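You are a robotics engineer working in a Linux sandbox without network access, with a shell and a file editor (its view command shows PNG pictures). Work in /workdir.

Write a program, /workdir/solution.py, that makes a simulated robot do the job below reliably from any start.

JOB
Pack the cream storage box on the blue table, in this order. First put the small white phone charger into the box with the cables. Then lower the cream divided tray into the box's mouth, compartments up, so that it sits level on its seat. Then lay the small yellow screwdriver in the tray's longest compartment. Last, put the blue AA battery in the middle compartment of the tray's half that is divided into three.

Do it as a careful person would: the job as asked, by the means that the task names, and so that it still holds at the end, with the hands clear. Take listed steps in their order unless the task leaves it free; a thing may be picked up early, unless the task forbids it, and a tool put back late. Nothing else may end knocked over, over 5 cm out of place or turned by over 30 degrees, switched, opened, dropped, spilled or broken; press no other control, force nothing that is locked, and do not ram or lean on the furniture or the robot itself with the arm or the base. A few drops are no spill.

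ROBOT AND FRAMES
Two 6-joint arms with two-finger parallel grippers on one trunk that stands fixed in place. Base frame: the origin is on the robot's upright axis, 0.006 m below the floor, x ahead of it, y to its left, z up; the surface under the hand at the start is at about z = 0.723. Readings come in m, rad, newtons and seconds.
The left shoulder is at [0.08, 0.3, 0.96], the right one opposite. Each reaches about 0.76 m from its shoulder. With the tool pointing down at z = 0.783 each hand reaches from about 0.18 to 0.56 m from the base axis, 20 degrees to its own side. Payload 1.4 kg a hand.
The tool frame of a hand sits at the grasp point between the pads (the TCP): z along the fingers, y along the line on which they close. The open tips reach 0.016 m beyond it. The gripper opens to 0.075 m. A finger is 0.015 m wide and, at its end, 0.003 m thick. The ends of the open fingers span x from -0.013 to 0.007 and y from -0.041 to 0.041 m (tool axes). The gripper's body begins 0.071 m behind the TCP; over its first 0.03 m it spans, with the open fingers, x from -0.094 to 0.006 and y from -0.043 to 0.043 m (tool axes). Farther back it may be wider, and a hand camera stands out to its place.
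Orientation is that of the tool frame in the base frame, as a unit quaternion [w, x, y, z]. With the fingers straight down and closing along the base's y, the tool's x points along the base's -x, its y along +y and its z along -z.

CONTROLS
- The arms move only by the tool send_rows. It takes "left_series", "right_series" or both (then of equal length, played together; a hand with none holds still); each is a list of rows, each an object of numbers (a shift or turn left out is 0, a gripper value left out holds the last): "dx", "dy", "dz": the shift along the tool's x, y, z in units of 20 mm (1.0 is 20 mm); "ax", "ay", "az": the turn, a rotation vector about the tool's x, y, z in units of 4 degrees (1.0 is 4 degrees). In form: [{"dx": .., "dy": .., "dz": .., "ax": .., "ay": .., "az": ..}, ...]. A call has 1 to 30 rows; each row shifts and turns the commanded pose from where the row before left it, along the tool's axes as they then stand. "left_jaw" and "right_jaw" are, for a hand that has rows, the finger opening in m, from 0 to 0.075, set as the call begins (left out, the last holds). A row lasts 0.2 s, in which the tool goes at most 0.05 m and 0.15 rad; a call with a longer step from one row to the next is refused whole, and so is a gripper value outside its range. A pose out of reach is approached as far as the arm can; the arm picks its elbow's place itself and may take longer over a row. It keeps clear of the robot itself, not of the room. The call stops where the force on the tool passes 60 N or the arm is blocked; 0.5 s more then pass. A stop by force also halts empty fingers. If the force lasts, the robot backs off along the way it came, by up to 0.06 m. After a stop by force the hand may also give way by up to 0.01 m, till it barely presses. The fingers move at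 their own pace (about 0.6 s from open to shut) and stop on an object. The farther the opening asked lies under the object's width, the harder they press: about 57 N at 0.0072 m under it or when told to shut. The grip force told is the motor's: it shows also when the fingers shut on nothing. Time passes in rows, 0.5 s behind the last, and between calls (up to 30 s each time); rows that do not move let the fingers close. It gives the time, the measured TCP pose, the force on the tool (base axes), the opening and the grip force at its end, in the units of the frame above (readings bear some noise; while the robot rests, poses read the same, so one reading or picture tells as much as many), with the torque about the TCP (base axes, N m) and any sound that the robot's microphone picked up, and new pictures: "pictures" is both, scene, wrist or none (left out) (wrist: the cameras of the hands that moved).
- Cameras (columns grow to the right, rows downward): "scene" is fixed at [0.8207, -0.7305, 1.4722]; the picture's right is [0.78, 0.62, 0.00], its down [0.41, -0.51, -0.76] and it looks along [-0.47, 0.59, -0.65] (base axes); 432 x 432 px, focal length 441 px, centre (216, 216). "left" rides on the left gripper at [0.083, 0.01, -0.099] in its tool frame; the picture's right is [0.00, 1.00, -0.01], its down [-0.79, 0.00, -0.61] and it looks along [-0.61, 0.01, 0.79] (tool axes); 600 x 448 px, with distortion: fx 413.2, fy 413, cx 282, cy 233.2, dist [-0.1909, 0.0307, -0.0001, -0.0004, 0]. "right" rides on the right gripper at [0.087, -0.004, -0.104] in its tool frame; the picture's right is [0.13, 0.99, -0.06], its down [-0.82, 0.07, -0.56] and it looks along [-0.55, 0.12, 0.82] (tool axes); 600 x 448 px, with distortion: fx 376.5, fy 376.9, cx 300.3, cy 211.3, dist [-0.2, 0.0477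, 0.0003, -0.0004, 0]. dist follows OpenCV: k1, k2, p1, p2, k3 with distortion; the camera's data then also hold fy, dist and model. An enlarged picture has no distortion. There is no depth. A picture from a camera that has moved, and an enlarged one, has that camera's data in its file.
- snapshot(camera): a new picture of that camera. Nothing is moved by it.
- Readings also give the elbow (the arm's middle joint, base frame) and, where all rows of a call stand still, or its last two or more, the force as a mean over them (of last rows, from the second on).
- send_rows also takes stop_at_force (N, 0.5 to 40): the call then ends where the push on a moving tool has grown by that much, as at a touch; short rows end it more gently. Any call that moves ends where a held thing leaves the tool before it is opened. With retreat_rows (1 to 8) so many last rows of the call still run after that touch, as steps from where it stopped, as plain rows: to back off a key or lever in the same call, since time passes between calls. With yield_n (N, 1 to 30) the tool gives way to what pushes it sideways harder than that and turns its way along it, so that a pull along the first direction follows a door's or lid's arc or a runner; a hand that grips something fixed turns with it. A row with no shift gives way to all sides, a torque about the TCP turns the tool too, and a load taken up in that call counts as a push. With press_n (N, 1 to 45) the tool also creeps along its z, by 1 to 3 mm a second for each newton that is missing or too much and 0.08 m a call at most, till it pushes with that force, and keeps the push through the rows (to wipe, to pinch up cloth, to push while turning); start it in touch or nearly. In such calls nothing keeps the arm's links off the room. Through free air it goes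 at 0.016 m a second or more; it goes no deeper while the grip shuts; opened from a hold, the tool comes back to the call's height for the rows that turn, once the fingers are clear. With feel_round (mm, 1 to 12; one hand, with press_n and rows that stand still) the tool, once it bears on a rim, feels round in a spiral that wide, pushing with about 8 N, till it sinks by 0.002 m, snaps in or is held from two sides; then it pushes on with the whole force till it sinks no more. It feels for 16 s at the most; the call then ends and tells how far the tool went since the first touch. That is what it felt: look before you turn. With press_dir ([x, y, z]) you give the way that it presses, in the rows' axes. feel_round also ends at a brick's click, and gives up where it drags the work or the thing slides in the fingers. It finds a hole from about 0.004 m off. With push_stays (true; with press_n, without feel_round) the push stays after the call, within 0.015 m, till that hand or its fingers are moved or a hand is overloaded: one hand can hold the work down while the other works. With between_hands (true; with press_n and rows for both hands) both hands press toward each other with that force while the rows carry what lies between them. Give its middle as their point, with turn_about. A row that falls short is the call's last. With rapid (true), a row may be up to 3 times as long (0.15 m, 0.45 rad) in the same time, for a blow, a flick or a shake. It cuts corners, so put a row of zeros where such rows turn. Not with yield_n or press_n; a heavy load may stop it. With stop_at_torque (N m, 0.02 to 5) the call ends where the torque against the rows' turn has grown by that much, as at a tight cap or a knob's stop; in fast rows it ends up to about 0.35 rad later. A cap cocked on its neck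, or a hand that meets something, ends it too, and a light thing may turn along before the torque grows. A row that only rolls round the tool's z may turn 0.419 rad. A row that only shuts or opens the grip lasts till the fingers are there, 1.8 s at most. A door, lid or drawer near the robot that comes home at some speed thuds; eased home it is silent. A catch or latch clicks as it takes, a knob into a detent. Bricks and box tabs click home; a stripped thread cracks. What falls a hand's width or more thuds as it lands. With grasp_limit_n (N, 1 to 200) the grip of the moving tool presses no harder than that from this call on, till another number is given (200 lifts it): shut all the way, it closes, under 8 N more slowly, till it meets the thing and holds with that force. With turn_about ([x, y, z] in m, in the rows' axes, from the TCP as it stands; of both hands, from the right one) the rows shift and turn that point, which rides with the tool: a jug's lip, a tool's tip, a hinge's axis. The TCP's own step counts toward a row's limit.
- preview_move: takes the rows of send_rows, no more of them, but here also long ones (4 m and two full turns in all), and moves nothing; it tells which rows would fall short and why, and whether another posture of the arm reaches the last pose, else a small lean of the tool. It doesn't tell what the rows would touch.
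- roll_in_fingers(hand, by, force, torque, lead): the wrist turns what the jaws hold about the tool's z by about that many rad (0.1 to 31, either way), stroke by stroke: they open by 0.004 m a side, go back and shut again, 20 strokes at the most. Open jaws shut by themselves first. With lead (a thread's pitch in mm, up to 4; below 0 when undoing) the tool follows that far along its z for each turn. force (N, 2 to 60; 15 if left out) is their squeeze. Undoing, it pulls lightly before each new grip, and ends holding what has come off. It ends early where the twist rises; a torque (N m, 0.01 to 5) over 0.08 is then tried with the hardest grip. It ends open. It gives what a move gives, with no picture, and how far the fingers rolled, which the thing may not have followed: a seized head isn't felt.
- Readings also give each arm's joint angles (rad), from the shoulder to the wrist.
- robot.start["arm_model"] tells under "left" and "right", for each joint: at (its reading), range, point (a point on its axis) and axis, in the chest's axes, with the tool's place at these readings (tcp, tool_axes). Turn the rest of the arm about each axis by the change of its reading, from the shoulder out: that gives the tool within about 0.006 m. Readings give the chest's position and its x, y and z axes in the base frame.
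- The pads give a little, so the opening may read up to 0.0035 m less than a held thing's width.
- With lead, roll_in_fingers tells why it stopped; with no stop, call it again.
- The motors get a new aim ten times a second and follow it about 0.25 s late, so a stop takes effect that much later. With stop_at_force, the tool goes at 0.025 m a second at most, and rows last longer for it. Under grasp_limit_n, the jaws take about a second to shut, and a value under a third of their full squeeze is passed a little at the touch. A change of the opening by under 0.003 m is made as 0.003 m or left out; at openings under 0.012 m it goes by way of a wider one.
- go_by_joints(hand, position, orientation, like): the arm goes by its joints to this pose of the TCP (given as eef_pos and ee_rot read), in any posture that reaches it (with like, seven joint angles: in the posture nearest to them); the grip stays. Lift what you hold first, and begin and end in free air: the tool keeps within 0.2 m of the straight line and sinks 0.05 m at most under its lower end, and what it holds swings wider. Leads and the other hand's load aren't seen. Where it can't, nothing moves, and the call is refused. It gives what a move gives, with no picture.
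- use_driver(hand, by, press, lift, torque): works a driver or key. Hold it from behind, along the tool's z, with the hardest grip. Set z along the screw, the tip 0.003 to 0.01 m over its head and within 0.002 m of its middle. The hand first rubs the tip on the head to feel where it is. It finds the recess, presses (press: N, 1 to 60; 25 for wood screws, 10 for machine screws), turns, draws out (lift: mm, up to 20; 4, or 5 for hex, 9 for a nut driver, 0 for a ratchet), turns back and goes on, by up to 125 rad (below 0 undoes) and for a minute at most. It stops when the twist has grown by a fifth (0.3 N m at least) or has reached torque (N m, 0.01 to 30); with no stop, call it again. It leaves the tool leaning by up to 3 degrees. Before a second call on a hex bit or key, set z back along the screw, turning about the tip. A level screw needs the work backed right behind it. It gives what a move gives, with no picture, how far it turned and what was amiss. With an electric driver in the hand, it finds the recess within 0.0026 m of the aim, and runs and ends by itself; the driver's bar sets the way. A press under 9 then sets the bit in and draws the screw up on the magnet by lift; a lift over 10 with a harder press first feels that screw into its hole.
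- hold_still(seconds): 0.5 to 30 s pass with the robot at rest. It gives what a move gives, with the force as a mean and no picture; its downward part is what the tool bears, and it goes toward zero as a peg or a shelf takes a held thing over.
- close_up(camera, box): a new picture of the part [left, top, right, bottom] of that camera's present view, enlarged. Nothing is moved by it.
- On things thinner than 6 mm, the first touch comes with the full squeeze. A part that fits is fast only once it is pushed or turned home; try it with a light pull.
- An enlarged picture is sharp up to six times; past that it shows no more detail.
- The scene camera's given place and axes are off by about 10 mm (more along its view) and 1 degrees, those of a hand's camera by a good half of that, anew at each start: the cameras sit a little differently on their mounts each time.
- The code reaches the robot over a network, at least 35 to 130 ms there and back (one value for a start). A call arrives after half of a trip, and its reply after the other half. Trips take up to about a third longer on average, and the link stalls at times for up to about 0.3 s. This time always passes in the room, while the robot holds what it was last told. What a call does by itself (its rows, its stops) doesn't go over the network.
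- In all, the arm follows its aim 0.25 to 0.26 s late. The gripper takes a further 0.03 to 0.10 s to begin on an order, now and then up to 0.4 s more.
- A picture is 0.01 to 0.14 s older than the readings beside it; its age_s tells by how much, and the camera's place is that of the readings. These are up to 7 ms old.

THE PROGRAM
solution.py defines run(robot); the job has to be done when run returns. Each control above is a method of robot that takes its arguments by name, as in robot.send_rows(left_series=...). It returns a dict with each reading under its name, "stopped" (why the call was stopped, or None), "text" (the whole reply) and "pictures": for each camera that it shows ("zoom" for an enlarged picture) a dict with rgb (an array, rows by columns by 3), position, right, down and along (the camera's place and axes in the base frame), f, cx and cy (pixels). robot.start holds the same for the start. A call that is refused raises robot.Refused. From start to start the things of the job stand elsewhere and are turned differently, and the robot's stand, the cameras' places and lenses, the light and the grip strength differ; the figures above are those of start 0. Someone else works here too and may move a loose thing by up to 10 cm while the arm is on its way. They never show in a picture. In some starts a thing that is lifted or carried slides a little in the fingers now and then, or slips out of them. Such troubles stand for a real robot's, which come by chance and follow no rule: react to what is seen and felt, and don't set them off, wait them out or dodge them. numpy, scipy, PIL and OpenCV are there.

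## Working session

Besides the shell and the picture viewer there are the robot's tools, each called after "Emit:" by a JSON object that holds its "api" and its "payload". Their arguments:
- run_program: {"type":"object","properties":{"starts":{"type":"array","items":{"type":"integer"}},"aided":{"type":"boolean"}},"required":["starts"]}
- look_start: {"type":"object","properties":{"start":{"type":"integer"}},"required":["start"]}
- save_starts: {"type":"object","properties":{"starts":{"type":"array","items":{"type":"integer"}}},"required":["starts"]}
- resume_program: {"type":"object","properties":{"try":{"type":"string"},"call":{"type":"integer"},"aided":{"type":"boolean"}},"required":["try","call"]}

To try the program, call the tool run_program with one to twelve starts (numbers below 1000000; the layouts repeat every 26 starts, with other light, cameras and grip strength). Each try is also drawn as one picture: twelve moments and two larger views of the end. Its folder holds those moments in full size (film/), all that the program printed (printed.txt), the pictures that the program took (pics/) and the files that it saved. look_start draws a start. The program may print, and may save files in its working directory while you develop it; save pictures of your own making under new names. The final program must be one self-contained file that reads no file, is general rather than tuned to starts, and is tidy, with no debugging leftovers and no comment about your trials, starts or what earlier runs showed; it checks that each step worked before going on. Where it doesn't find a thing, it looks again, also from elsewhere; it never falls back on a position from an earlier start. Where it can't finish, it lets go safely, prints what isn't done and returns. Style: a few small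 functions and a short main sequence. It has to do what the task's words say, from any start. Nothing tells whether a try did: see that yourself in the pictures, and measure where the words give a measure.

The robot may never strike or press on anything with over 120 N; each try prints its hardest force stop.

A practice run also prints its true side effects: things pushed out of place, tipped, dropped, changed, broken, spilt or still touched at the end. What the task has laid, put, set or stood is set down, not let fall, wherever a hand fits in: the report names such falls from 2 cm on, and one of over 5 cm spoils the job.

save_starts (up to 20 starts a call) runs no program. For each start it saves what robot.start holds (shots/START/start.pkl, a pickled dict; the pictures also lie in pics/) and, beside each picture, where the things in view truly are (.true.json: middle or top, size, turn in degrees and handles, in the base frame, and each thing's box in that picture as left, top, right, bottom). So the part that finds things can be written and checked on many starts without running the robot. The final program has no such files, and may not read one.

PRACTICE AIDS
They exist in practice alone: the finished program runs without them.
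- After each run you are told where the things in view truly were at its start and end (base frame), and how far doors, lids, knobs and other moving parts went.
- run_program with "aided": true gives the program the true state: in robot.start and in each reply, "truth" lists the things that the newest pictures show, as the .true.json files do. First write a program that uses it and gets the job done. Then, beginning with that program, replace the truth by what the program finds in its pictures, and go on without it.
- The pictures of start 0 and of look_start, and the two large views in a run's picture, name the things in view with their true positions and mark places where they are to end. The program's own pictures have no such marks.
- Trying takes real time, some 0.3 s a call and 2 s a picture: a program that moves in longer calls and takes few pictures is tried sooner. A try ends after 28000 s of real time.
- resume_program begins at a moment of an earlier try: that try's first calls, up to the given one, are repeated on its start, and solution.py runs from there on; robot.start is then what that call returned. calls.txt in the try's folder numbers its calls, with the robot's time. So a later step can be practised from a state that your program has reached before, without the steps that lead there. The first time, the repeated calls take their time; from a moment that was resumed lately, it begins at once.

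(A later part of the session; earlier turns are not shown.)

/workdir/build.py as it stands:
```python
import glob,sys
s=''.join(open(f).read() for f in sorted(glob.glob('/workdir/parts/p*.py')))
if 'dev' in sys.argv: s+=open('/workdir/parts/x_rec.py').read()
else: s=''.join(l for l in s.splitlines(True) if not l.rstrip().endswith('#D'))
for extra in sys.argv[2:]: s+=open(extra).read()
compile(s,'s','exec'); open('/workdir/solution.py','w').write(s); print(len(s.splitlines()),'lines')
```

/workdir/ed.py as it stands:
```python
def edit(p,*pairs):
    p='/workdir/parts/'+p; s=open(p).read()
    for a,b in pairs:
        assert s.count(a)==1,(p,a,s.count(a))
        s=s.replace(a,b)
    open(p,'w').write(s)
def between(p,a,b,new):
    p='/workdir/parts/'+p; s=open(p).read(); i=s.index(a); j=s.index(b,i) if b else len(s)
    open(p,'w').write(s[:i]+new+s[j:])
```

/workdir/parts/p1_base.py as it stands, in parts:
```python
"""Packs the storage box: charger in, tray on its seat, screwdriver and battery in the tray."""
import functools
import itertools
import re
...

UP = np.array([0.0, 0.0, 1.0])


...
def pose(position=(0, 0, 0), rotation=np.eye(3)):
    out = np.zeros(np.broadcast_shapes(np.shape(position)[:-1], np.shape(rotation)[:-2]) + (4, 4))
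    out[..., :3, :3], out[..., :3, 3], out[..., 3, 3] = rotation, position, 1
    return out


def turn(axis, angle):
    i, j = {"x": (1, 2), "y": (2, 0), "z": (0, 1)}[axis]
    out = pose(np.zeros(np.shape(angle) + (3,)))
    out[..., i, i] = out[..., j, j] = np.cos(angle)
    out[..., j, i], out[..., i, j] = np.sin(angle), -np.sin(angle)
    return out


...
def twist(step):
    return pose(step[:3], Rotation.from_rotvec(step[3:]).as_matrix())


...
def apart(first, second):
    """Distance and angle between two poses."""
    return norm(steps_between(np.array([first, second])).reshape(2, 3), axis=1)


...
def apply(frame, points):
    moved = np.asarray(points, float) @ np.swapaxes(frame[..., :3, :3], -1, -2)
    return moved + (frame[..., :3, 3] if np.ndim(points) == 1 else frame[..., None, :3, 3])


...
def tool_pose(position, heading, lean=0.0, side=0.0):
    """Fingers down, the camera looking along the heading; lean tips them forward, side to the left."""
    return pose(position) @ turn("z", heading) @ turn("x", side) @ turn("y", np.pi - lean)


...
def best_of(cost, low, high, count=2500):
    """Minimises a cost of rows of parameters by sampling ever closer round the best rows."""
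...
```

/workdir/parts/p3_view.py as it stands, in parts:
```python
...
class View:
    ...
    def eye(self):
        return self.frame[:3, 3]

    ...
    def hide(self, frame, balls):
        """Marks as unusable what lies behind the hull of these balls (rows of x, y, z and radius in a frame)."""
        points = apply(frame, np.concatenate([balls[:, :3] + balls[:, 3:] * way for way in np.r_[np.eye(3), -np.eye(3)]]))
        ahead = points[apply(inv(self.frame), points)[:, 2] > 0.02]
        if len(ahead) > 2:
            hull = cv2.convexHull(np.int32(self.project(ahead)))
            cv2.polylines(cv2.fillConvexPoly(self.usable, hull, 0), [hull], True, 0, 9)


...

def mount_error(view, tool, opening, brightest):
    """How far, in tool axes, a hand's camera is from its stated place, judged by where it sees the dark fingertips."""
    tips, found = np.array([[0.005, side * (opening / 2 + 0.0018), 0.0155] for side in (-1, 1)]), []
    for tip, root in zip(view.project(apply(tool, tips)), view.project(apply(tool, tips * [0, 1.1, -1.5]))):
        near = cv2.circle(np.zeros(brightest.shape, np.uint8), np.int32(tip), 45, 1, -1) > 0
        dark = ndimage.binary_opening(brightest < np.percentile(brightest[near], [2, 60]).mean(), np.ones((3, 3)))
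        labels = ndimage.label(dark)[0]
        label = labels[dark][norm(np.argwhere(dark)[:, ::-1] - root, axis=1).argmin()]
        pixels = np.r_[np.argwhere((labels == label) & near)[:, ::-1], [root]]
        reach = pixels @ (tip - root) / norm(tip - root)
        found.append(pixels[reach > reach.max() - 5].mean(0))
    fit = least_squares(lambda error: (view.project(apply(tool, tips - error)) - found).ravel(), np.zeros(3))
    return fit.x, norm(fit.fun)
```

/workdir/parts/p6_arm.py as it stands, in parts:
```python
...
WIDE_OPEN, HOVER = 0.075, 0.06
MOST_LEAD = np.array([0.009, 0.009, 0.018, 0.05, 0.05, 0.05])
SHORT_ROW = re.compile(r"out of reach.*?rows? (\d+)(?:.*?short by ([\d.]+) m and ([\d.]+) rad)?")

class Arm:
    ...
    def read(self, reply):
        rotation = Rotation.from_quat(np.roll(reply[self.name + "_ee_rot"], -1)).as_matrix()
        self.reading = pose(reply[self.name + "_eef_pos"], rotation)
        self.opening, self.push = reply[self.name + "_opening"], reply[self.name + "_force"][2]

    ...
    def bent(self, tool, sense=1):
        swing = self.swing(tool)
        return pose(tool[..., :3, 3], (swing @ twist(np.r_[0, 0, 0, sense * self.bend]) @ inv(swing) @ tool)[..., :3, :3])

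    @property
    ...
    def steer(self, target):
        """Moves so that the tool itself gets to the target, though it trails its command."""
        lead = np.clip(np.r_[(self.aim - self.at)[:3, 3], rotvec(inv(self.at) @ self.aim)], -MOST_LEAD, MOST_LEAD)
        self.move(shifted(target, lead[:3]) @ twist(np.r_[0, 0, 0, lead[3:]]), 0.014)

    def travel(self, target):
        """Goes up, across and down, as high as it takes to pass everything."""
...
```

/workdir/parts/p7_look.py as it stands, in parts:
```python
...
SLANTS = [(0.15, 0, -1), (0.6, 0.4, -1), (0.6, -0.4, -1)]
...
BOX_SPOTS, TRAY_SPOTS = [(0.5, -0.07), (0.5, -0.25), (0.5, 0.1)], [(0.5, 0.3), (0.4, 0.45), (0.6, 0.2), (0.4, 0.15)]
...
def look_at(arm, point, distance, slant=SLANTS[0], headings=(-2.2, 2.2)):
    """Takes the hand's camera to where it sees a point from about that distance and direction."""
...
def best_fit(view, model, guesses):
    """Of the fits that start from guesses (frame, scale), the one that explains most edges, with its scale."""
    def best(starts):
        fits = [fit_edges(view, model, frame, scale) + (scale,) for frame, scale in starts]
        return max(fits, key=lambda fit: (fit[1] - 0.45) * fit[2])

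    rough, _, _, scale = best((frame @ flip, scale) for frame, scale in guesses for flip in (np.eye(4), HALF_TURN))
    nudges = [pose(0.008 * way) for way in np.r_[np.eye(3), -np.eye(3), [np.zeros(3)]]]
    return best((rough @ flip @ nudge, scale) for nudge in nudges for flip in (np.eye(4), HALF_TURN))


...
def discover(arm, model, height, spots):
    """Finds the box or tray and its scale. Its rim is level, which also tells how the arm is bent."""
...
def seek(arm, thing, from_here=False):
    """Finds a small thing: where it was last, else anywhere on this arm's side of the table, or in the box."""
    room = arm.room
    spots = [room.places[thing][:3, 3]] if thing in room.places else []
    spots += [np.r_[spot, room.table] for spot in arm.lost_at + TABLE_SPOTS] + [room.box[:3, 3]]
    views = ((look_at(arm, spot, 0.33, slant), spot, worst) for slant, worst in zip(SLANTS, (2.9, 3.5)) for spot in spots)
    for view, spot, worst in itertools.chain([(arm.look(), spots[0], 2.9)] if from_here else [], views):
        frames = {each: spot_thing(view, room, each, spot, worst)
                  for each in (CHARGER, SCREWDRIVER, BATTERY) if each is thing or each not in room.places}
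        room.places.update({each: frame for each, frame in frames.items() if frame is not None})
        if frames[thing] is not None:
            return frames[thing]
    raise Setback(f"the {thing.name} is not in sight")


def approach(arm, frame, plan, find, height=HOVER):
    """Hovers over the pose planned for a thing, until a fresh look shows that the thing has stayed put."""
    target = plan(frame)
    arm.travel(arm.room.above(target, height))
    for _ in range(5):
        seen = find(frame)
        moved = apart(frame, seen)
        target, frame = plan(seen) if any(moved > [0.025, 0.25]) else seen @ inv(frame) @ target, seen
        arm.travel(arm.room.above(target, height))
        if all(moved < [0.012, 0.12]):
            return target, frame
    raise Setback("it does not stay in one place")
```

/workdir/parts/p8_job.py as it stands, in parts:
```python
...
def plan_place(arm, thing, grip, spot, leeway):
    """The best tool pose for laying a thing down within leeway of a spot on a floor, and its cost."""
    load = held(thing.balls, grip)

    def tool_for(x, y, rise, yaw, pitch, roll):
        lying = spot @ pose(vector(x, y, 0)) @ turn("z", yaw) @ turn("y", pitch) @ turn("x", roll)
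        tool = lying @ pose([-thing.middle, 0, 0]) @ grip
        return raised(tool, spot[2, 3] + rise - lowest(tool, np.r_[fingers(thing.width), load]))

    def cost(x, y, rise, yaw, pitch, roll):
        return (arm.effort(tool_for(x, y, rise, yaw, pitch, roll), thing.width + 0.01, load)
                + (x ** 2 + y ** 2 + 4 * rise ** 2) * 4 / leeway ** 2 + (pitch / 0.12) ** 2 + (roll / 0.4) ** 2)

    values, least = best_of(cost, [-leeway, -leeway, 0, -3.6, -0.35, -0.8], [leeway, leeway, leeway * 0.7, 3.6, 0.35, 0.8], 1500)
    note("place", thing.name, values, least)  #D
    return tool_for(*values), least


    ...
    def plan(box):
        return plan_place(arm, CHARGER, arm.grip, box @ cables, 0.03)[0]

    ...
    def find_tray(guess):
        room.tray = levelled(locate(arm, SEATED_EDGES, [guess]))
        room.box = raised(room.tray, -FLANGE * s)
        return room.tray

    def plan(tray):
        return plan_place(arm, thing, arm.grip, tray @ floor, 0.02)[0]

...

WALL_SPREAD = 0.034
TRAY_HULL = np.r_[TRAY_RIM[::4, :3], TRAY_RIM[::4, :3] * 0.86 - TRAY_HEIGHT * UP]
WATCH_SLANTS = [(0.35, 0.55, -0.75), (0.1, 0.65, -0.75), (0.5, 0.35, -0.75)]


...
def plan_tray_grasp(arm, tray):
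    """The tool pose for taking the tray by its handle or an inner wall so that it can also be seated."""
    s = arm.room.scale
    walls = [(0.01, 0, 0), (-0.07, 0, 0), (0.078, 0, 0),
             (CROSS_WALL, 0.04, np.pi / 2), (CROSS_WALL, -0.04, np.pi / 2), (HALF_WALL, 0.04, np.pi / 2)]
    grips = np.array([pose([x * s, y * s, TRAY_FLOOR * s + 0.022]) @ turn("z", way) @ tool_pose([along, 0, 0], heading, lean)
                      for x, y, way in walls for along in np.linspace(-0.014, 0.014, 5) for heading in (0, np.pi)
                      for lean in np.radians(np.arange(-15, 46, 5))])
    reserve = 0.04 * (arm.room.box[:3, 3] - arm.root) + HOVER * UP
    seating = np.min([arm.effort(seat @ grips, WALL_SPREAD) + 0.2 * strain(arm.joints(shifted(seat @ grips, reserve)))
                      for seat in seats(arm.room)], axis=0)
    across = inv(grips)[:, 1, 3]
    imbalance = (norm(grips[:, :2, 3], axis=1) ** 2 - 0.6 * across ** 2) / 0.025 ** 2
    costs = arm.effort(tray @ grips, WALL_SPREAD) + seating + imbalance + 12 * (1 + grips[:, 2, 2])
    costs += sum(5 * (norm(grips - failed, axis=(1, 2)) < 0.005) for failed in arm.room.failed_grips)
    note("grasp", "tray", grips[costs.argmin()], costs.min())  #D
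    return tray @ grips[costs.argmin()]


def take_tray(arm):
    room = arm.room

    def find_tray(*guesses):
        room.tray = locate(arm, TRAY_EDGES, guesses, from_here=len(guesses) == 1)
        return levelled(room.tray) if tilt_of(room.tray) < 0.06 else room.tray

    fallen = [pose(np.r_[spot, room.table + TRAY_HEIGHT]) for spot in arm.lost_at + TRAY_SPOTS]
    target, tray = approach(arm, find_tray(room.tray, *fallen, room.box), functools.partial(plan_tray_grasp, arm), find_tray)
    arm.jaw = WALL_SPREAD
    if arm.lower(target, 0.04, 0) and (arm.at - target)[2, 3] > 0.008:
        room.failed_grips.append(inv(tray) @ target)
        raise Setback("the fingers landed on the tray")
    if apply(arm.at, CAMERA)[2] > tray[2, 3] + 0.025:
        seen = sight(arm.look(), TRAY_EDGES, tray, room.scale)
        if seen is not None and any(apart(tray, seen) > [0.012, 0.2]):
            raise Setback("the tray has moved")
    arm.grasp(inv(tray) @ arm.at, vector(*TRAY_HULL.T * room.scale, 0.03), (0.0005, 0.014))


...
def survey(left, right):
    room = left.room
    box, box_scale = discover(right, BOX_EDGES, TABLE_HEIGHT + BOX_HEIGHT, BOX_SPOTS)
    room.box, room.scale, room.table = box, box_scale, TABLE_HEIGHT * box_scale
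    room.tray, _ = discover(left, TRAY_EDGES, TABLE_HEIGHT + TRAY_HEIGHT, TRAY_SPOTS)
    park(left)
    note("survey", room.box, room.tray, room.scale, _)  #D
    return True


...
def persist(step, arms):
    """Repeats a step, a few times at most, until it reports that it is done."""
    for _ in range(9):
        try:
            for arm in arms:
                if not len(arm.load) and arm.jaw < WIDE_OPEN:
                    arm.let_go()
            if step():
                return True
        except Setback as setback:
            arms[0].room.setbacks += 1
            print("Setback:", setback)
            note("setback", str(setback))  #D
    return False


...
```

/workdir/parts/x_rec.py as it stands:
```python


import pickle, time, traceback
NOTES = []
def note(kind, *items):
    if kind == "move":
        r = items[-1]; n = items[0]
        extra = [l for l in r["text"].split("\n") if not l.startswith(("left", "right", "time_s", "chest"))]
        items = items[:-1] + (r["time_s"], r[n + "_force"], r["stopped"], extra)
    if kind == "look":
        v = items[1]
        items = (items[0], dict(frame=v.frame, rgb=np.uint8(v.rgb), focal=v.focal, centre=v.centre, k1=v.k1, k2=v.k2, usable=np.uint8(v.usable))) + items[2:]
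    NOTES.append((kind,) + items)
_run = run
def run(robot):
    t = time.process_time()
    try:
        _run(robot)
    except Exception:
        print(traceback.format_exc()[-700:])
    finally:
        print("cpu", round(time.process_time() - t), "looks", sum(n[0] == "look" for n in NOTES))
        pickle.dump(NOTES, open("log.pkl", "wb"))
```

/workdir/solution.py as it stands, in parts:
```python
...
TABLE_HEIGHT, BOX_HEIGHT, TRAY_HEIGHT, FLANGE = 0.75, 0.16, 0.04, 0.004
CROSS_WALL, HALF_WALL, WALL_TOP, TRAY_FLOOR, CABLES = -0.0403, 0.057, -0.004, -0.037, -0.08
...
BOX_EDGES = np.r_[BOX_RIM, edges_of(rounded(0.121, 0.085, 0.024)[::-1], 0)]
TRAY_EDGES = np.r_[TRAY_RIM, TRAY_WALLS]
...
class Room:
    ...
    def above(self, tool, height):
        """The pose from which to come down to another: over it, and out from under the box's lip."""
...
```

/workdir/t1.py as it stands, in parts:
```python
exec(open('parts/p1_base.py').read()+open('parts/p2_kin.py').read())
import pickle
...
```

```bash
cd /workdir; cp -r parts parts_bak024; python - <<'E'
from ed import *
edit('p6_arm.py',
("""MOST_LEAD = np.array([0.009, 0.009, 0.018, 0.05, 0.05, 0.05])
""","""LEAD_RANGE = [-0.009, -0.009, -0.018, -0.05, -0.05, -0.05], [0.009, 0.009, 0.032, 0.05, 0.05, 0.05]
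"""),
("-MOST_LEAD, MOST_LEAD)","*LEAD_RANGE)"),
("""        return pose(tool[..., :3, 3], (swing @ twist(np.r_[0, 0, 0, sense * self.bend]) @ inv(swing) @ tool)[..., :3, :3])
""","""        turned = swing @ twist(np.r_[0, 0, 0, sense * self.bend]) @ inv(swing) @ tool
        return pose(tool[..., :3, 3], turned[..., :3, :3])
"""))
edit('p3_view.py',
("""        points = apply(frame, np.concatenate([balls[:, :3] + balls[:, 3:] * way for way in np.r_[np.eye(3), -np.eye(3)]]))
""","""        points = apply(frame, np.concatenate([balls[:, :3] + balls[:, 3:] * way for way in SIX_WAYS]))
"""),
("\n\n\n\ndef mount_error","\n\n\ndef mount_error"))
edit('p1_base.py',("UP = np.array([0.0, 0.0, 1.0])\n","UP, SIX_WAYS = np.array([0.0, 0.0, 1.0]), np.r_[np.eye(3), -np.eye(3)]\n"))
edit('p7_look.py',
("""    nudges = [pose(0.008 * way) for way in np.r_[np.eye(3), -np.eye(3), [np.zeros(3)]]]
""","""    nudges = [*pose(0.008 * SIX_WAYS), np.eye(4)]
"""),
("""    views = ((look_at(arm, spot, 0.33, slant), spot, worst) for slant, worst in zip(SLANTS, (2.9, 3.5)) for spot in spots)
""","""    views = ((look_at(arm, spot, 0.33, slant), spot, worst)
             for slant, worst in zip(SLANTS, (2.9, 3.5)) for spot in spots)
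"""),
("""        moved = apart(frame, seen)
        target, frame = plan(seen) if any(moved > [0.025, 0.25]) else seen @ inv(frame) @ target, seen
        arm.travel(arm.room.above(target, height))
        if all(moved < [0.012, 0.12]):
""","""        (shift, angle), ray = apart(frame, seen), seen[:3, 3] - arm.view.eye
        across_view = norm(np.cross((seen - frame)[:3, 3], ray)) / norm(ray)
        target, frame = plan(seen) if shift > 0.025 or angle > 0.25 else seen @ inv(frame) @ target, seen
        arm.travel(arm.room.above(target, height))
        if across_view < 0.012 and shift < 0.025 and angle < 0.16:
"""))
edit('p8_job.py',
("""    values, least = best_of(cost, [-leeway, -leeway, 0, -3.6, -0.35, -0.8], [leeway, leeway, leeway * 0.7, 3.6, 0.35, 0.8], 1500)
""","""    most = np.array([leeway, leeway, 0.7 * leeway, 3.6, 0.35, 0.8])
    values, least = best_of(cost, -most * [1, 1, 0, 1, 1, 1], most, 1500)
"""),
("""    grips = np.array([pose([x * s, y * s, TRAY_FLOOR * s + 0.022]) @ turn("z", way) @ tool_pose([along, 0, 0], heading, lean)
                      for x, y, way in walls for along in np.linspace(-0.014, 0.014, 5) for heading in (0, np.pi)
""","""    holds = [pose([x * s, y * s, TRAY_FLOOR * s + 0.022]) @ turn("z", way) for x, y, way in TRAY_HOLDS]
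    grips = np.array([hold @ tool_pose([along, 0, 0], heading, lean) for hold in holds
                      for along in np.linspace(-0.014, 0.014, 5) for heading in (0, np.pi)
"""),
("""    walls = [(0.01, 0, 0), (-0.07, 0, 0), (0.078, 0, 0),
             (CROSS_WALL, 0.04, np.pi / 2), (CROSS_WALL, -0.04, np.pi / 2), (HALF_WALL, 0.04, np.pi / 2)]
""",""),
("""WALL_SPREAD = 0.034
""","""WALL_SPREAD = 0.034
TRAY_HOLDS = [(0.01, 0, 0), (-0.07, 0, 0), (0.078, 0, 0),
              (CROSS_WALL, 0.04, np.pi / 2), (CROSS_WALL, -0.04, np.pi / 2), (HALF_WALL, 0.04, np.pi / 2)]
"""),
("""    target, tray = approach(arm, find_tray(room.tray, *fallen, room.box), functools.partial(plan_tray_grasp, arm), find_tray)
""","""    tray = find_tray(room.tray, *fallen, room.box)
    target, tray = approach(arm, tray, lambda seen: plan_tray_grasp(arm, seen), find_tray)
"""),
("""    box, box_scale = discover(right, BOX_EDGES, TABLE_HEIGHT + BOX_HEIGHT, BOX_SPOTS)
    room.box, room.scale, room.table = box, box_scale, TABLE_HEIGHT * box_scale
    room.tray, _ = discover(left, TRAY_EDGES, TABLE_HEIGHT + TRAY_HEIGHT, TRAY_SPOTS)
""","""    room.box, room.scale = discover(right, BOX_EDGES, TABLE_HEIGHT + BOX_HEIGHT, BOX_SPOTS)
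    room.table = TABLE_HEIGHT * room.scale
    room.tray = discover(left, TRAY_EDGES, TABLE_HEIGHT + TRAY_HEIGHT, TRAY_SPOTS)[0]
"""),
("room.scale, _)  #D","room.scale, room.scale)  #D"),
("        except Setback as setback:","        except (Setback, arms[0].robot.Refused) as setback:"))
edit('p1_base.py',("import functools\n",""))
import glob,re
for f in sorted(glob.glob('parts/p*.py'))[1:]:
    s=open(f).read(); s='\n\n'+s.lstrip('\n'); open(f,'w').write(s.rstrip('\n')+'\n')
E
python build.py; awk 'length>120{print FILENAME": "FNR": "length}' solution.py; grep -n functools solution.py; python -m pyflakes solution.py 2>&1 | head; python -m pycodestyle --max-line-length=120 solution.py 2>&1 | head; python build.py dev
```

```text
1214 lines
python3.13: No module named pyflakes
python3.13: No module named pycodestyle
1257 lines
```

```bash
cd /workdir; python build.py >/dev/null; cat > unused.py <<'E'
import ast,collections,builtins
t=ast.parse(open('solution.py').read())
loads=collections.Counter(n.id for n in ast.walk(t) if isinstance(n,ast.Name) and isinstance(n.ctx,ast.Load))
attrs=collections.Counter(n.attr for n in ast.walk(t) if isinstance(n,ast.Attribute) and isinstance(n.ctx,ast.Load))
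defs=set()
for n in ast.walk(t):
    if isinstance(n,(ast.FunctionDef,ast.ClassDef)): defs.add(n.name)
    if isinstance(n,ast.Name) and isinstance(n.ctx,ast.Store): defs.add(n.id)
    if isinstance(n,ast.arg): defs.add(n.arg)
    if isinstance(n,ast.alias): defs.add(n.asname or n.name)
    if isinstance(n,ast.Attribute) and isinstance(n.ctx,ast.Store) and not attrs[n.attr]: print('attr unused',n.attr)
print('unused',[d for d in defs if not loads[d] and not attrs[d]])
print('undefined',[l for l in loads if l not in defs and not hasattr(builtins,l)])
for f in ast.walk(t):
    if isinstance(f,ast.FunctionDef):
        L={n.id for n in ast.walk(f) if isinstance(n,ast.Name) and isinstance(n.ctx,ast.Load)}
        S={n.id for n in ast.walk(f) if isinstance(n,ast.Name) and isinstance(n.ctx,ast.Store)}|{a.arg for a in f.args.args}
        if S-L-{'_','self'}: print(f.name,S-L-{'_','self'})
E
python unused.py; python build.py dev
```

```text
unused ['__init__', '_']
undefined ['setback']
is_white {'ground'}
1257 lines
```

Emit:
{"api": "run_program", "payload": {"starts": [208,209,210,211,212,213,214,215,216,217,218,219]}}

```text
start 208: the program ran to its end; ended at 435 s after 196 calls; force stops 0; side effects: none; picture: runs/025_start208/film.png
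truly, at the start (base frame, m): phone charger middle [0.343, -0.419, 0.733], turned -150.0 degrees; divided tray middle [0.505, 0.214, 0.742], turned 70.0 degrees; tray seat in the storage box's mouth top [0.463, -0.122, 0.841], turned 167.0 degrees; small screwdriver middle [0.493, -0.391, 0.728], turned 117.0 degrees; long tray compartment top [0.551, 0.231, 0.725], turned 70.0 degrees; aa battery middle [0.422, -0.507, 0.729], turned -40.0 degrees; middle tray compartment top [0.471, 0.234, 0.725], turned 70.0 degrees; blower cord middle [0.431, -0.196, 0.795]; hot air blower middle [0.446, -0.194, 0.784], turned 170.0 degrees; blower plug middle [0.414, -0.142, 0.787], turned -47.0 degrees; storage box middle [0.463, -0.122, 0.799], turned 167.0 degrees; modem middle [0.467, -0.157, 0.741], turned -103.0 degrees; coiled black cable middle [0.49, -0.115, 0.801]; coiled cable jack middle [0.524, -0.122, 0.802], turned -176.0 degrees; thin black cable middle [0.498, -0.1, 0.79]; first audio cable jack middle [0.497, -0.087, 0.8], turned 106.0 degrees
truly, at the end (base frame, m): phone charger middle [0.343, -0.419, 0.733], turned -150.0 degrees; divided tray middle [0.505, 0.214, 0.742], turned 70.0 degrees; tray seat in the storage box's mouth top [0.463, -0.122, 0.841], turned 167.0 degrees; small screwdriver middle [0.493, -0.391, 0.728], turned 117.0 degrees; long tray compartment top [0.551, 0.231, 0.725], turned 70.0 degrees; aa battery middle [0.422, -0.507, 0.729], turned -40.0 degrees; middle tray compartment top [0.471, 0.234, 0.725], turned 70.0 degrees; blower cord middle [0.431, -0.196, 0.795]; hot air blower middle [0.446, -0.194, 0.784], turned 170.0 degrees; blower plug middle [0.414, -0.142, 0.787], turned -47.0 degrees
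truly, parts that move: left lid latch turns from 0 (shut) to 100 (open) degrees: 0.2 at the start, 0.2 to 0.2 on the way, 0.2 at the end; blower switch slides from 0 (shut) to 9 (open) mm: -0 at the start, -0 to -0 on the way, -0 at the end; blower fan turns from 0 (shut) to 360 (open) degrees: -0 at the start, -0 to -0 on the way, -0 at the end
Setback: the charger is not in sight
Setback: the charger is not in sight
Setback: the charger is not in sight
Setback: the charger is not in sight
Setback: the charger is not in sight
Setback: the charger is not in sight
Setback: the charger is not in sight
Setback: the charger is not in sight
Setback: the charger is not in sight
Not done: put the charger into the box; seat the tray; lay the screwdriver in the tray; put the battery in the tray
cpu 52 looks 96

start 209: the program ran to its end; ended at 353 s after 220 calls; force stops 0; side effects: none; picture: runs/025_start209/film.png
truly, at the start (base frame, m): phone charger middle [0.361, -0.278, 0.724], turned -51.0 degrees; divided tray middle [0.474, 0.267, 0.732], turned -20.0 degrees; tray seat in the storage box's mouth top [0.445, -0.036, 0.83], turned 162.0 degrees; small screwdriver middle [0.482, -0.371, 0.719], turned -148.0 degrees; long tray compartment top [0.49, 0.221, 0.716], turned -20.0 degrees; aa battery middle [0.617, -0.318, 0.72], turned -86.0 degrees; middle tray compartment top [0.494, 0.3, 0.716], turned -20.0 degrees; blower cord middle [0.407, -0.107, 0.788]; hot air blower middle [0.421, -0.106, 0.774], turned 166.0 degrees; blower plug middle [0.395, -0.052, 0.777], turned -52.0 degrees; modem middle [0.445, -0.071, 0.732], turned -108.0 degrees; grey cable USB plug middle [0.478, 0.036, 0.786], turned 76.0 degrees; storage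 box middle [0.445, -0.036, 0.789], turned 162.0 degrees; laptop power adapter middle [0.432, 0.02, 0.789], turned 72.0 degrees; black audio cable middle [0.5, 0.036, 0.782]; coiled black cable middle [0.472, -0.031, 0.791]
truly, at the end (base frame, m): divided tray middle [0.446, -0.035, 0.849], turned 73.0 degrees; tray seat in the storage box's mouth top [0.445, -0.037, 0.83], turned 162.0 degrees; small screwdriver middle [0.493, -0.018, 0.838], turned 97.0 degrees; long tray compartment top [0.491, -0.016, 0.833], turned 73.0 degrees; aa battery middle [0.406, -0.021, 0.839], turned 174.0 degrees; middle tray compartment top [0.412, -0.017, 0.833], turned 73.0 degrees
truly, parts that move: blower switch slides from 0 (shut) to 9 (open) mm: -0 at the start, -0 to -0 on the way, -0 at the end; blower fan turns from 0 (shut) to 360 (open) degrees: -0 at the start, -0 to -0 on the way, -0 at the end
Setback: the fingers missed it
The box is packed.
cpu 39 looks 42

start 210: the program ran to its end; ended at 307 s after 194 calls; force stops 0; side effects: none; picture: runs/025_start210/film.png
truly, at the start (base frame, m): phone charger middle [0.466, -0.246, 0.788], turned -121.0 degrees; divided tray middle [0.446, 0.303, 0.797], turned 19.0 degrees; tray seat in the storage box's mouth top [0.52, 0.004, 0.904], turned 180.0 degrees; small screwdriver middle [0.619, -0.388, 0.783], turned -174.0 degrees; long tray compartment top [0.491, 0.274, 0.78], turned 19.0 degrees; aa battery middle [0.551, -0.219, 0.784], turned -5.0 degrees; middle tray compartment top [0.44, 0.344, 0.78], turned 19.0 degrees; grey cable USB plug middle [0.531, 0.091, 0.857], turned 93.0 degrees; blower cord middle [0.503, -0.08, 0.858]; black audio cable middle [0.554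, 0.097, 0.852]; laptop power adapter middle [0.488, 0.059, 0.86], turned 89.0 degrees; grey cable middle [0.562, 0.094, 0.844]; thin cable jack middle [0.516, 0.057, 0.85], turned 6.0 degrees; hot air blower middle [0.519, -0.076, 0.844], turned -175.0 degrees; router power adapter middle [0.5, 0.046, 0.829], turned -89.0 degrees; blower plug middle [0.473, -0.028, 0.847], turned -35.0 degrees
truly, at the end (base frame, m): divided tray middle [0.519, 0.005, 0.925], turned 90.0 degrees; tray seat in the storage box's mouth top [0.52, 0.004, 0.904], turned 180.0 degrees; small screwdriver middle [0.582, 0.029, 0.913], turned -100.0 degrees; long tray compartment top [0.56, 0.039, 0.907], turned 90.0 degrees; aa battery middle [0.477, 0.032, 0.915], turned -34.0 degrees; middle tray compartment top [0.478, 0.013, 0.907], turned 90.0 degrees
truly, parts that move: blower switch slides from 0 (shut) to 9 (open) mm: -0 at the start, -0 to -0 on the way, -0 at the end; left lid latch turns from 0 (shut) to 100 (open) degrees: 0.1 at the start, 0.1 to 0.1 on the way, 0.1 at the end; lid carry handle turns from 0 (shut) to 180 (open) degrees: -0 at the start, -0 to -0 on the way, -0 at the end
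The box is packed.
cpu 37 looks 34

start 211: the program ran to its end; ended at 322 s after 194 calls; force stops 0; side effects: none; picture: runs/025_start211/film.png
truly, at the start (base frame, m): phone charger middle [0.344, -0.296, 0.717], turned 112.0 degrees; divided tray middle [0.484, 0.315, 0.726], turned 159.0 degrees; tray seat in the storage box's mouth top [0.508, -0.041, 0.822], turned -6.0 degrees; small screwdriver middle [0.544, -0.393, 0.713], turned 123.0 degrees; long tray compartment top [0.469, 0.361, 0.71], turned 159.0 degrees; aa battery middle [0.489, -0.296, 0.714], turned -97.0 degrees; middle tray compartment top [0.464, 0.283, 0.71], turned 159.0 degrees; black audio cable middle [0.468, -0.121, 0.775]; grey cable middle [0.46, -0.117, 0.768]; first audio cable jack middle [0.479, -0.078, 0.782], turned -68.0 degrees; laptop power adapter middle [0.531, -0.093, 0.782], turned -97.0 degrees; monitor power adapter middle [0.463, -0.072, 0.754], turned 85.0 degrees; thin black cable middle [0.477, -0.066, 0.772]; coiled cable jack middle [0.449, -0.047, 0.784], turned 11.0 degrees; coiled black cable middle [0.483, -0.051, 0.783]; router power adapter middle [0.521, -0.08, 0.754], turned 85.0 degrees
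truly, at the end (base frame, m): divided tray middle [0.508, -0.039, 0.841], turned 83.0 degrees; tray seat in the storage box's mouth top [0.508, -0.041, 0.822], turned -6.0 degrees; small screwdriver middle [0.548, -0.01, 0.831], turned 113.0 degrees; long tray compartment top [0.548, -0.012, 0.825], turned 83.0 degrees
truly, parts that move: blower switch slides from 0 (shut) to 8 (open) mm: -0 at the start, -0 to -0 on the way, -0 at the end; left lid latch turns from 0 (shut) to 100 (open) degrees: 0.2 at the start, 0.2 to 0.2 on the way, 0.2 at the end; lid carry handle turns from 0 (shut) to 180 (open) degrees: -0 at the start, -0 to -0 on the way, -0 at the end; right lid latch turns from 0 (shut) to 100 (open) degrees: 91.8 at the start, 91.8 to 91.8 on the way, 91.8 at the end
Setback: the fingers missed it
The box is packed.
cpu 41 looks 38

start 212: the program ran to its end; ended at 302 s after 179 calls; force stops 0; side effects: none; picture: runs/025_start212/film.png
truly, at the start (base frame, m): phone charger middle [0.359, -0.193, 0.702], turned 68.0 degrees; divided tray middle [0.411, 0.285, 0.71], turned -2.0 degrees; tray seat in the storage box's mouth top [0.41, 0.0, 0.806], turned 2.0 degrees; small screwdriver middle [0.504, -0.38, 0.697], turned -35.0 degrees; long tray compartment top [0.44, 0.247, 0.695], turned -2.0 degrees; aa battery middle [0.492, -0.277, 0.698], turned 127.0 degrees; middle tray compartment top [0.419, 0.322, 0.695], turned -2.0 degrees; coiled cable USB plug middle [0.35, -0.087, 0.76], turned -164.0 degrees; coiled cable jack middle [0.353, -0.015, 0.769], turned 19.0 degrees; black audio cable middle [0.382, -0.085, 0.759]; first audio cable jack middle [0.387, -0.041, 0.766], turned -59.0 degrees;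 grey cable middle [0.374, -0.083, 0.752]; thin cable USB plug middle [0.382, -0.073, 0.757], turned -149.0 degrees; grey cable USB plug middle [0.402, -0.079, 0.763], turned -85.0 degrees; coiled black cable middle [0.386, -0.014, 0.768]; blower cord middle [0.422, 0.077, 0.765]
truly, at the end (base frame, m): divided tray middle [0.411, 0.001, 0.825], turned -88.0 degrees; tray seat in the storage box's mouth top [0.41, 0.0, 0.806], turned 2.0 degrees; small screwdriver middle [0.377, -0.036, 0.814], turned 104.0 degrees; long tray compartment top [0.375, -0.031, 0.809], turned -88.0 degrees; aa battery middle [0.431, -0.017, 0.816], turned -78.0 degrees; middle tray compartment top [0.448, -0.005, 0.809], turned -88.0 degrees
truly, parts that move: blower switch slides from 0 (shut) to 8 (open) mm: -0 at the start, -0 to -0 on the way, -0 at the end; lid carry handle turns from 0 (shut) to 180 (open) degrees: -0 at the start, -0 to -0 on the way, -0 at the end; right lid latch turns from 0 (shut) to 100 (open) degrees: 86.7 at the start, 86.7 to 86.7 on the way, 86.7 at the end; left lid latch turns from 0 (shut) to 100 (open) degrees: 0.2 at the start, 0.2 to 0.2 on the way, 0.2 at the end
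The box is packed.
cpu 35 looks 34

start 213: the program ran to its end; ended at 320 s after 192 calls; force stops 0; side effects: none; picture: runs/025_start213/film.png
truly, at the start (base frame, m): phone charger middle [0.532, -0.37, 0.802], turned -160.0 degrees; divided tray middle [0.458, 0.28, 0.811], turned 14.0 degrees; tray seat in the storage box's mouth top [0.511, -0.022, 0.921], turned -11.0 degrees; small screwdriver middle [0.604, -0.346, 0.796], turned 101.0 degrees; long tray compartment top [0.502, 0.247, 0.793], turned 14.0 degrees; aa battery middle [0.525, -0.229, 0.798], turned -24.0 degrees; middle tray compartment top [0.456, 0.324, 0.793], turned 14.0 degrees; hot air blower middle [0.528, 0.059, 0.859], turned -6.0 degrees; blower cord middle [0.544, 0.061, 0.873]; modem middle [0.506, 0.016, 0.811], turned 79.0 degrees; coiled cable jack middle [0.444, -0.024, 0.878], turned 6.0 degrees; storage box middle [0.511, -0.022, 0.875], turned -11.0 degrees; coiled black cable middle [0.482, -0.031, 0.877]; blower plug middle [0.565, 0.002, 0.862], turned 135.0 degrees; storage box lid middle [0.743, 0.341, 0.817], turned -85.0 degrees; thin black cable middle [0.474, -0.048, 0.864]
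truly, at the end (base frame, m): divided tray middle [0.512, -0.021, 0.943], turned 79.0 degrees; tray seat in the storage box's mouth top [0.511, -0.022, 0.921], turned -11.0 degrees; small screwdriver middle [0.564, 0.005, 0.931], turned 108.0 degrees; long tray compartment top [0.561, 0.006, 0.925], turned 79.0 degrees; aa battery middle [0.467, 0.005, 0.933], turned -45.0 degrees; middle tray compartment top [0.472, -0.004, 0.925], turned 79.0 degrees
truly, parts that move: blower switch slides from 0 (shut) to 10 (open) mm: -0 at the start, -0 to -0 on the way, -0 at the end; lid carry handle turns from 0 (shut) to 180 (open) degrees: -0 at the start, -0 to -0 on the way, -0 at the end; right lid latch turns from 0 (shut) to 100 (open) degrees: 86.5 at the start, 86.5 to 86.5 on the way, 86.5 at the end; left lid latch turns from 0 (shut) to 100 (open) degrees: 0.1 at the start, 0.1 to 0.1 on the way, 0.1 at the end
The box is packed.
cpu 34 looks 31

start 214: the program ran to its end; ended at 298 s after 184 calls; force stops 0; side effects: none; picture: runs/025_start214/film.png
truly, at the start (base frame, m): phone charger middle [0.411, -0.27, 0.729], turned -172.0 degrees; divided tray middle [0.431, 0.231, 0.737], turned 93.0 degrees; tray seat in the storage box's mouth top [0.452, -0.086, 0.838], turned -6.0 degrees; small screwdriver middle [0.438, -0.423, 0.724], turned 24.0 degrees; long tray compartment top [0.468, 0.265, 0.721], turned 93.0 degrees; aa battery middle [0.338, -0.317, 0.725], turned -57.0 degrees; middle tray compartment top [0.392, 0.236, 0.721], turned 93.0 degrees; black audio cable middle [0.411, -0.169, 0.789]; grey cable middle [0.403, -0.166, 0.781]; first audio cable jack middle [0.422, -0.124, 0.796], turned -67.0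 degrees; laptop power adapter middle [0.476, -0.14, 0.796], turned -97.0 degrees; thin black cable middle [0.42, -0.112, 0.786]; monitor power adapter middle [0.406, -0.119, 0.767], turned 85.0 degrees; router power adapter middle [0.466, -0.127, 0.767], turned 85.0 degrees; coiled black cable middle [0.426, -0.096, 0.798]; coiled cable jack middle [0.391, -0.093, 0.798], turned 11.0 degrees
truly, at the end (base frame, m): divided tray middle [0.45, -0.088, 0.858], turned 84.0 degrees; tray seat in the storage box's mouth top [0.452, -0.086, 0.838], turned -6.0 degrees; small screwdriver middle [0.498, -0.06, 0.847], turned 102.0 degrees; long tray compartment top [0.492, -0.06, 0.841], turned 84.0 degrees; aa battery middle [0.42, -0.082, 0.848], turned 93.0 degrees; middle tray compartment top [0.412, -0.076, 0.841], turned 84.0 degrees
truly, parts that move: left lid latch turns from 0 (shut) to 100 (open) degrees: 0.2 at the start, 0.2 to 0.2 on the way, 0.2 at the end; blower switch slides from 0 (shut) to 9 (open) mm: -0 at the start, -0 to -0 on the way, -0 at the end; lid carry handle turns from 0 (shut) to 180 (open) degrees: -0 at the start, -0 to -0 on the way, -0 at the end; right lid latch turns from 0 (shut) to 100 (open) degrees: 86.6 at the start, 86.6 to 86.6 on the way, 86.6 at the end
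The box is packed.
cpu 37 looks 35

start 215: the program ran to its end; ended at 347 s after 202 calls; force stops 0; side effects: none; picture: runs/025_start215/film.png
truly, at the start (base frame, m): phone charger middle [0.477, -0.112, 0.797], turned -50.0 degrees; divided tray middle [0.59, 0.389, 0.806], turned -72.0 degrees; tray seat in the storage box's mouth top [0.638, 0.06, 0.915], turned -2.0 degrees; small screwdriver middle [0.551, -0.313, 0.791], turned 144.0 degrees; long tray compartment top [0.561, 0.343, 0.788], turned -72.0 degrees; aa battery middle [0.625, -0.297, 0.793], turned -89.0 degrees; middle tray compartment top [0.632, 0.394, 0.788], turned -72.0 degrees; coiled cable jack middle [0.573, 0.047, 0.872], turned 15.0 degrees; coiled black cable middle [0.611, 0.047, 0.871]; grey cable middle [0.592, -0.03, 0.853]; black audio cable middle [0.601, -0.033, 0.861]; storage box middle [0.638, 0.06, 0.869], turned -2.0 degrees; thin black cable middle [0.606, 0.029, 0.859]; monitor power adapter middle [0.592, 0.021, 0.838], turned 90.0 degrees; first audio cable jack middle [0.609, 0.016, 0.869], turned -63.0 degrees; router power adapter middle [0.657, 0.017, 0.838], turned 89.0 degrees
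truly, at the end (base frame, m): divided tray middle [0.634, 0.058, 0.936], turned -91.0 degrees; small screwdriver middle [0.609, 0.038, 0.924], turned 108.0 degrees; long tray compartment top [0.591, 0.025, 0.918], turned -91.0 degrees; aa battery middle [0.702, 0.052, 0.926], turned -81.0 degrees; middle tray compartment top [0.676, 0.049, 0.918], turned -91.0 degrees
truly, parts that move: blower switch slides from 0 (shut) to 9 (open) mm: -0 at the start, -0 to -0 on the way, -0 at the end; left lid latch turns from 0 (shut) to 100 (open) degrees: 0.2 at the start, 0.2 to 0.2 on the way, 0.2 at the end
The box is packed.
cpu 41 looks 37

start 216: the program ran to its end; ended at 311 s after 188 calls; force stops 0; side effects: none; picture: runs/025_start216/film.png
truly, at the start (base frame, m): phone charger middle [0.354, -0.364, 0.801], turned 154.0 degrees; divided tray middle [0.445, 0.323, 0.81], turned -123.0 degrees; tray seat in the storage box's mouth top [0.472, -0.028, 0.921], turned 2.0 degrees; small screwdriver middle [0.449, -0.387, 0.795], turned -50.0 degrees; long tray compartment top [0.39, 0.317, 0.792], turned -123.0 degrees; aa battery middle [0.545, -0.221, 0.797], turned -5.0 degrees; middle tray compartment top [0.476, 0.293, 0.792], turned -123.0 degrees; black audio cable middle [0.44, -0.125, 0.866]; grey cable middle [0.431, -0.123, 0.858]; grey cable USB plug middle [0.463, -0.118, 0.871], turned -85.0 degrees; first audio cable jack middle [0.446, -0.075, 0.875], turned -59.0 degrees; monitor power adapter middle [0.428, -0.071, 0.843], turned 93.0 degrees; laptop power adapter middle [0.506, -0.084, 0.875], turned -89.0 degrees; thin black cable middle [0.441, -0.062, 0.864]; router power adapter middle [0.494, -0.071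, 0.843], turned 93.0 degrees; coiled cable jack middle [0.406, -0.045, 0.876], turned 19.0 degrees
truly, at the end (base frame, m): divided tray middle [0.471, -0.03, 0.942], turned -88.0 degrees; tray seat in the storage box's mouth top [0.472, -0.028, 0.921], turned 2.0 degrees; small screwdriver middle [0.436, -0.063, 0.93], turned 125.0 degrees; long tray compartment top [0.429, -0.066, 0.924], turned -88.0 degrees; aa battery middle [0.508, -0.023, 0.931], turned -15.0 degrees; middle tray compartment top [0.514, -0.037, 0.924], turned -88.0 degrees
truly, parts that move: blower switch slides from 0 (shut) to 10 (open) mm: -0 at the start, -0 to -0 on the way, -0 at the end; blower fan turns from 0 (shut) to 360 (open) degrees: -0 at the start, -0 to -0 on the way, -0 at the end; left lid latch turns from 0 (shut) to 100 (open) degrees: 0.2 at the start, 0.2 to 0.2 on the way, 0.2 at the end; lid carry handle turns from 0 (shut) to 180 (open) degrees: -0 at the start, -0 to -0 on the way, -0 at the end; right lid latch turns from 0 (shut) to 100 (open) degrees: 86.5 at the start, 86.5 to 86.5 on the way, 86.5 at the end
The box is packed.
cpu 36 looks 37

start 217: the program ran to its end; ended at 297 s after 177 calls; force stops 0; side effects: none; picture: runs/025_start217/film.png
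truly, at the start (base frame, m): phone charger middle [0.32, -0.35, 0.725], turned 119.0 degrees; divided tray middle [0.416, 0.218, 0.733], turned -138.0 degrees; tray seat in the storage box's mouth top [0.444, -0.097, 0.831], turned -7.0 degrees; small screwdriver middle [0.445, -0.306, 0.72], turned -133.0 degrees; long tray compartment top [0.367, 0.225, 0.717], turned -138.0 degrees; aa battery middle [0.289, -0.263, 0.721], turned -133.0 degrees; middle tray compartment top [0.435, 0.184, 0.717], turned -138.0 degrees; black audio cable middle [0.403, -0.179, 0.783]; first audio cable jack middle [0.415, -0.135, 0.79], turned -68.0 degrees; laptop power adapter middle [0.467, -0.151, 0.79], turned -98.0 degrees; thin cable jack middle [0.442, -0.146, 0.781], turned 179.0 degrees; thin black cable middle [0.413, -0.123, 0.781]; monitor power adapter middle [0.399, -0.129, 0.762], turned 84.0 degrees; router power adapter middle [0.458, -0.138, 0.762], turned 84.0 degrees; coiled black cable middle [0.419, -0.107, 0.792]; coiled cable jack middle [0.385, -0.104, 0.792], turned 11.0 degrees
truly, at the end (base frame, m): divided tray middle [0.446, -0.098, 0.85], turned -97.0 degrees; tray seat in the storage box's mouth top [0.444, -0.097, 0.831], turned -7.0 degrees; small screwdriver middle [0.408, -0.123, 0.839], turned 111.0 degrees; long tray compartment top [0.404, -0.124, 0.834], turned -97.0 degrees; aa battery middle [0.48, -0.116, 0.841], turned -106.0 degrees; middle tray compartment top [0.482, -0.11, 0.834], turned -97.0 degrees
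truly, parts that move: left lid latch turns from 0 (shut) to 100 (open) degrees: 0.2 at the start, 0.2 to 0.2 on the way, 0.2 at the end; blower switch slides from 0 (shut) to 8 (open) mm: -0 at the start, -0 to -0 on the way, -0 at the end; lid carry handle turns from 0 (shut) to 180 (open) degrees: -0 at the start, -0 to -0 on the way, -0 at the end; blower fan turns from 0 (shut) to 360 (open) degrees: 0 at the start, 0 to 0 on the way, -0 at the end; right lid latch turns from 0 (shut) to 100 (open) degrees: 86.6 at the start, 86.6 to 86.6 on the way, 86.6 at the end
The box is packed.
cpu 34 looks 34

start 218: the program ran to its end; ended at 300 s after 181 calls; force stops 0; side effects: none; picture: runs/025_start218/film.png
truly, at the start (base frame, m): phone charger middle [0.386, -0.326, 0.786], turned -18.0 degrees; divided tray middle [0.479, 0.352, 0.795], turned 93.0 degrees; tray seat in the storage box's mouth top [0.453, -0.003, 0.902], turned 160.0 degrees; small screwdriver middle [0.48, -0.452, 0.781], turned 74.0 degrees; long tray compartment top [0.518, 0.388, 0.778], turned 93.0 degrees; aa battery middle [0.37, -0.222, 0.783], turned 132.0 degrees; middle tray compartment top [0.437, 0.358, 0.778], turned 93.0 degrees; blower cord middle [0.409, -0.078, 0.854]; hot air blower middle [0.425, -0.078, 0.841], turned 164.0 degrees; laptop power adapter middle [0.441, 0.059, 0.857], turned 70.0 degrees; black audio cable middle [0.516, 0.074, 0.849]; router power adapter middle [0.448, 0.043, 0.827], turned -109.0 degrees; blower plug middle [0.398, -0.018, 0.844], turned -54.0 degrees; storage box middle [0.453, -0.003, 0.857], turned 160.0 degrees; wide paint brush middle [0.688, -0.322, 0.783], turned -91.0 degrees; coiled black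 cable middle [0.482, 0.002, 0.859]
truly, at the end (base frame, m): divided tray middle [0.452, -0.001, 0.923], turned 71.0 degrees; tray seat in the storage box's mouth top [0.453, -0.003, 0.902], turned 161.0 degrees; small screwdriver middle [0.506, 0.026, 0.911], turned 105.0 degrees; long tray compartment top [0.503, 0.017, 0.905], turned 71.0 degrees; aa battery middle [0.42, 0.029, 0.913], turned 128.0 degrees
truly, parts that move: blower switch slides from 0 (shut) to 9 (open) mm: -0 at the start, -0 to -0 on the way, -0 at the end; blower fan turns from 0 (shut) to 360 (open) degrees: 0 at the start, 0 to 0 on the way, 0 at the end
The box is packed.
cpu 37 looks 33

start 219: the program ran to its end; ended at 312 s after 194 calls; force stops 0; side effects: none; picture: runs/025_start219/film.png
truly, at the start (base frame, m): phone charger middle [0.61, -0.284, 0.732], turned 144.0 degrees; divided tray middle [0.509, 0.288, 0.741], turned -174.0 degrees; tray seat in the storage box's mouth top [0.543, -0.069, 0.84], turned 8.0 degrees; small screwdriver middle [0.634, -0.385, 0.727], turned 168.0 degrees; long tray compartment top [0.473, 0.323, 0.724], turned -174.0 degrees; aa battery middle [0.545, -0.343, 0.728], turned 134.0 degrees; middle tray compartment top [0.505, 0.249, 0.724], turned -174.0 degrees; coiled cable jack middle [0.486, -0.09, 0.801], turned 25.0 degrees; monitor power adapter middle [0.506, -0.112, 0.77], turned 99.0 degrees; thin black cable middle [0.518, -0.102, 0.789]; coiled black cable middle [0.52, -0.086, 0.8]; laptop power adapter middle [0.578, -0.116, 0.799], turned -83.0 degrees; router power adapter middle [0.566, -0.105, 0.77], turned 99.0 degrees; storage box middle [0.543, -0.069, 0.798], turned 8.0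 degrees; modem middle [0.527, -0.038, 0.74], turned 98.0 degrees; blower cord middle [0.547, 0.011, 0.797]
truly, at the end (base frame, m): divided tray middle [0.544, -0.07, 0.859], turned -83.0 degrees; tray seat in the storage box's mouth top [0.543, -0.069, 0.84], turned 7.0 degrees; small screwdriver middle [0.511, -0.111, 0.849], turned -90.0 degrees; long tray compartment top [0.51, -0.106, 0.843], turned -83.0 degrees; aa battery middle [0.583, -0.08, 0.849], turned -167.0 degrees; middle tray compartment top [0.583, -0.072, 0.843], turned -83.0 degrees
truly, parts that move: blower switch slides from 0 (shut) to 9 (open) mm: -0 at the start, -0 to -0 on the way, -0 at the end; left lid latch turns from 0 (shut) to 100 (open) degrees: 0.2 at the start, 0.2 to 0.2 on the way, 0.2 at the end; lid carry handle turns from 0 (shut) to 180 (open) degrees: -0 at the start, -0 to -0 on the way, -0 at the end; right lid latch turns from 0 (shut) to 100 (open) degrees: 90.8 at the start, 90.8 to 90.8 on the way, 90.8 at the end
The box is packed.
cpu 34 looks 32
```

```bash
cd /workdir; python lv.py 025_start208 0:90 | cut -c1-200; python lv.py 025_start208 pics 36:70
```

```text
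2 LOOK r [411 -125 1172 h-98 t37]  box [453 -126 870 y-102 t3.3] q1.00 seen0.79 s0.940
4 level [ 2.229 -2.084  0.   ] [-0.097  0.164 -0.002] [-0.01  -0.01   2.948]
7 LOOK r [420 -152 1082 h-97 t28]  box [463 -115 866 y-101 t1.3] q1.00 seen0.55 s0.960
9 level [ 1.98 -2.66  0.  ] [-0.329 -0.13   0.452] [0.141 0.366 2.916]
13 LOOK r [382 -119 1064 h117 t33]  box [468 -123 872 y79 t1.7] q0.87 seen0.62 s0.960
15 level [ 1.307 -3.152  0.   ] [0.241 0.391 0.732] [0.296 0.381 3.013]
18 LOOK l [419 280 1063 h-97 t30]  tray [513 222 749 y71 t1.8] q0.96 seen0.89 s0.980
20 level [-1.65  -0.173  0.   ] [ 0.027 -0.099 -0.016] [  3.349   2.547 -14.804]
23 LOOK l [481 221 975 h-99 t23]  tray [505 214 767 y71 t0.2] q0.99 seen0.89 s0.940
25 level [-1.714 -0.14  -0.   ] [ 0.018 -0.11   0.002] [  3.423   2.226 -14.537]
28 LOOK l [460 242 965 h51 t22]  tray [500 210 763 y71 t1.1] q0.97 seen0.91 s0.940
30 level [-1.15  -0.309 -0.   ] [ 0.263 -0.616  0.169] [  3.944   2.297 -14.454]
32 survey [468 -123 872 y79 t0.0] [502 210 757 y71 t0.0] 0.9582 0.9582
35 LOOK r [428 -294 926 h81 t28]  charger 7.1[649 -332 730 y-10 t0.0]  screwdriver 6.6[646 -414 724 y172 t0.0]  battery 6.2[482 -248 726 y128 t0.0]
41 LOOK r [600 -297 917 h111 t33]  charger 6.3[811 -322 730 y-174 t0.0]  screwdriver 0.8[512 -416 724 y118 t0.0]  battery 6.8[794 -243 726 y-116 t0.0]
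47 LOOK r [311 -141 921 h107 t29]  charger 11.8[242 -128 730 y78 t0.0]  battery 12.1[358 -20 726 y-68 t0.0]
52 LOOK r [360 -483 923 h50 t25]  charger 4.0[341 -424 730 y44 t0.0]  battery 1.1[431 -508 726 y140 t0.0]
57 LOOK r [402 -118 1055 h126 t33]  charger 10.5[421 -228 730 y-160 t0.0]
61 LOOK r [380 -365 906 h49 t8]  charger 5.2[437 -366 730 y-108 t0.0]
65 LOOK r [552 -368 894 h71 t26]  charger 9.1[639 -380 730 y158 t0.0]
69 LOOK r [271 -229 906 h37 t8]  charger 4.7[305 -96 730 y82 t0.0]
73 LOOK r [293 -550 907 h32 t7]  charger 5.2[332 -420 730 y-44 t0.0]
77 LOOK r [376 -180 1040 h78 t23]  charger 17.5[587 -54 730 y-66 t0.0]
79 setback the charger is not in sight
82 LOOK r [419 -295 922 h78 t26]  charger 7.2[648 -333 730 y170 t0.0]
86 LOOK r [602 -299 916 h111 t33]  charger 5.7[822 -319 730 y-168 t0.0]
```

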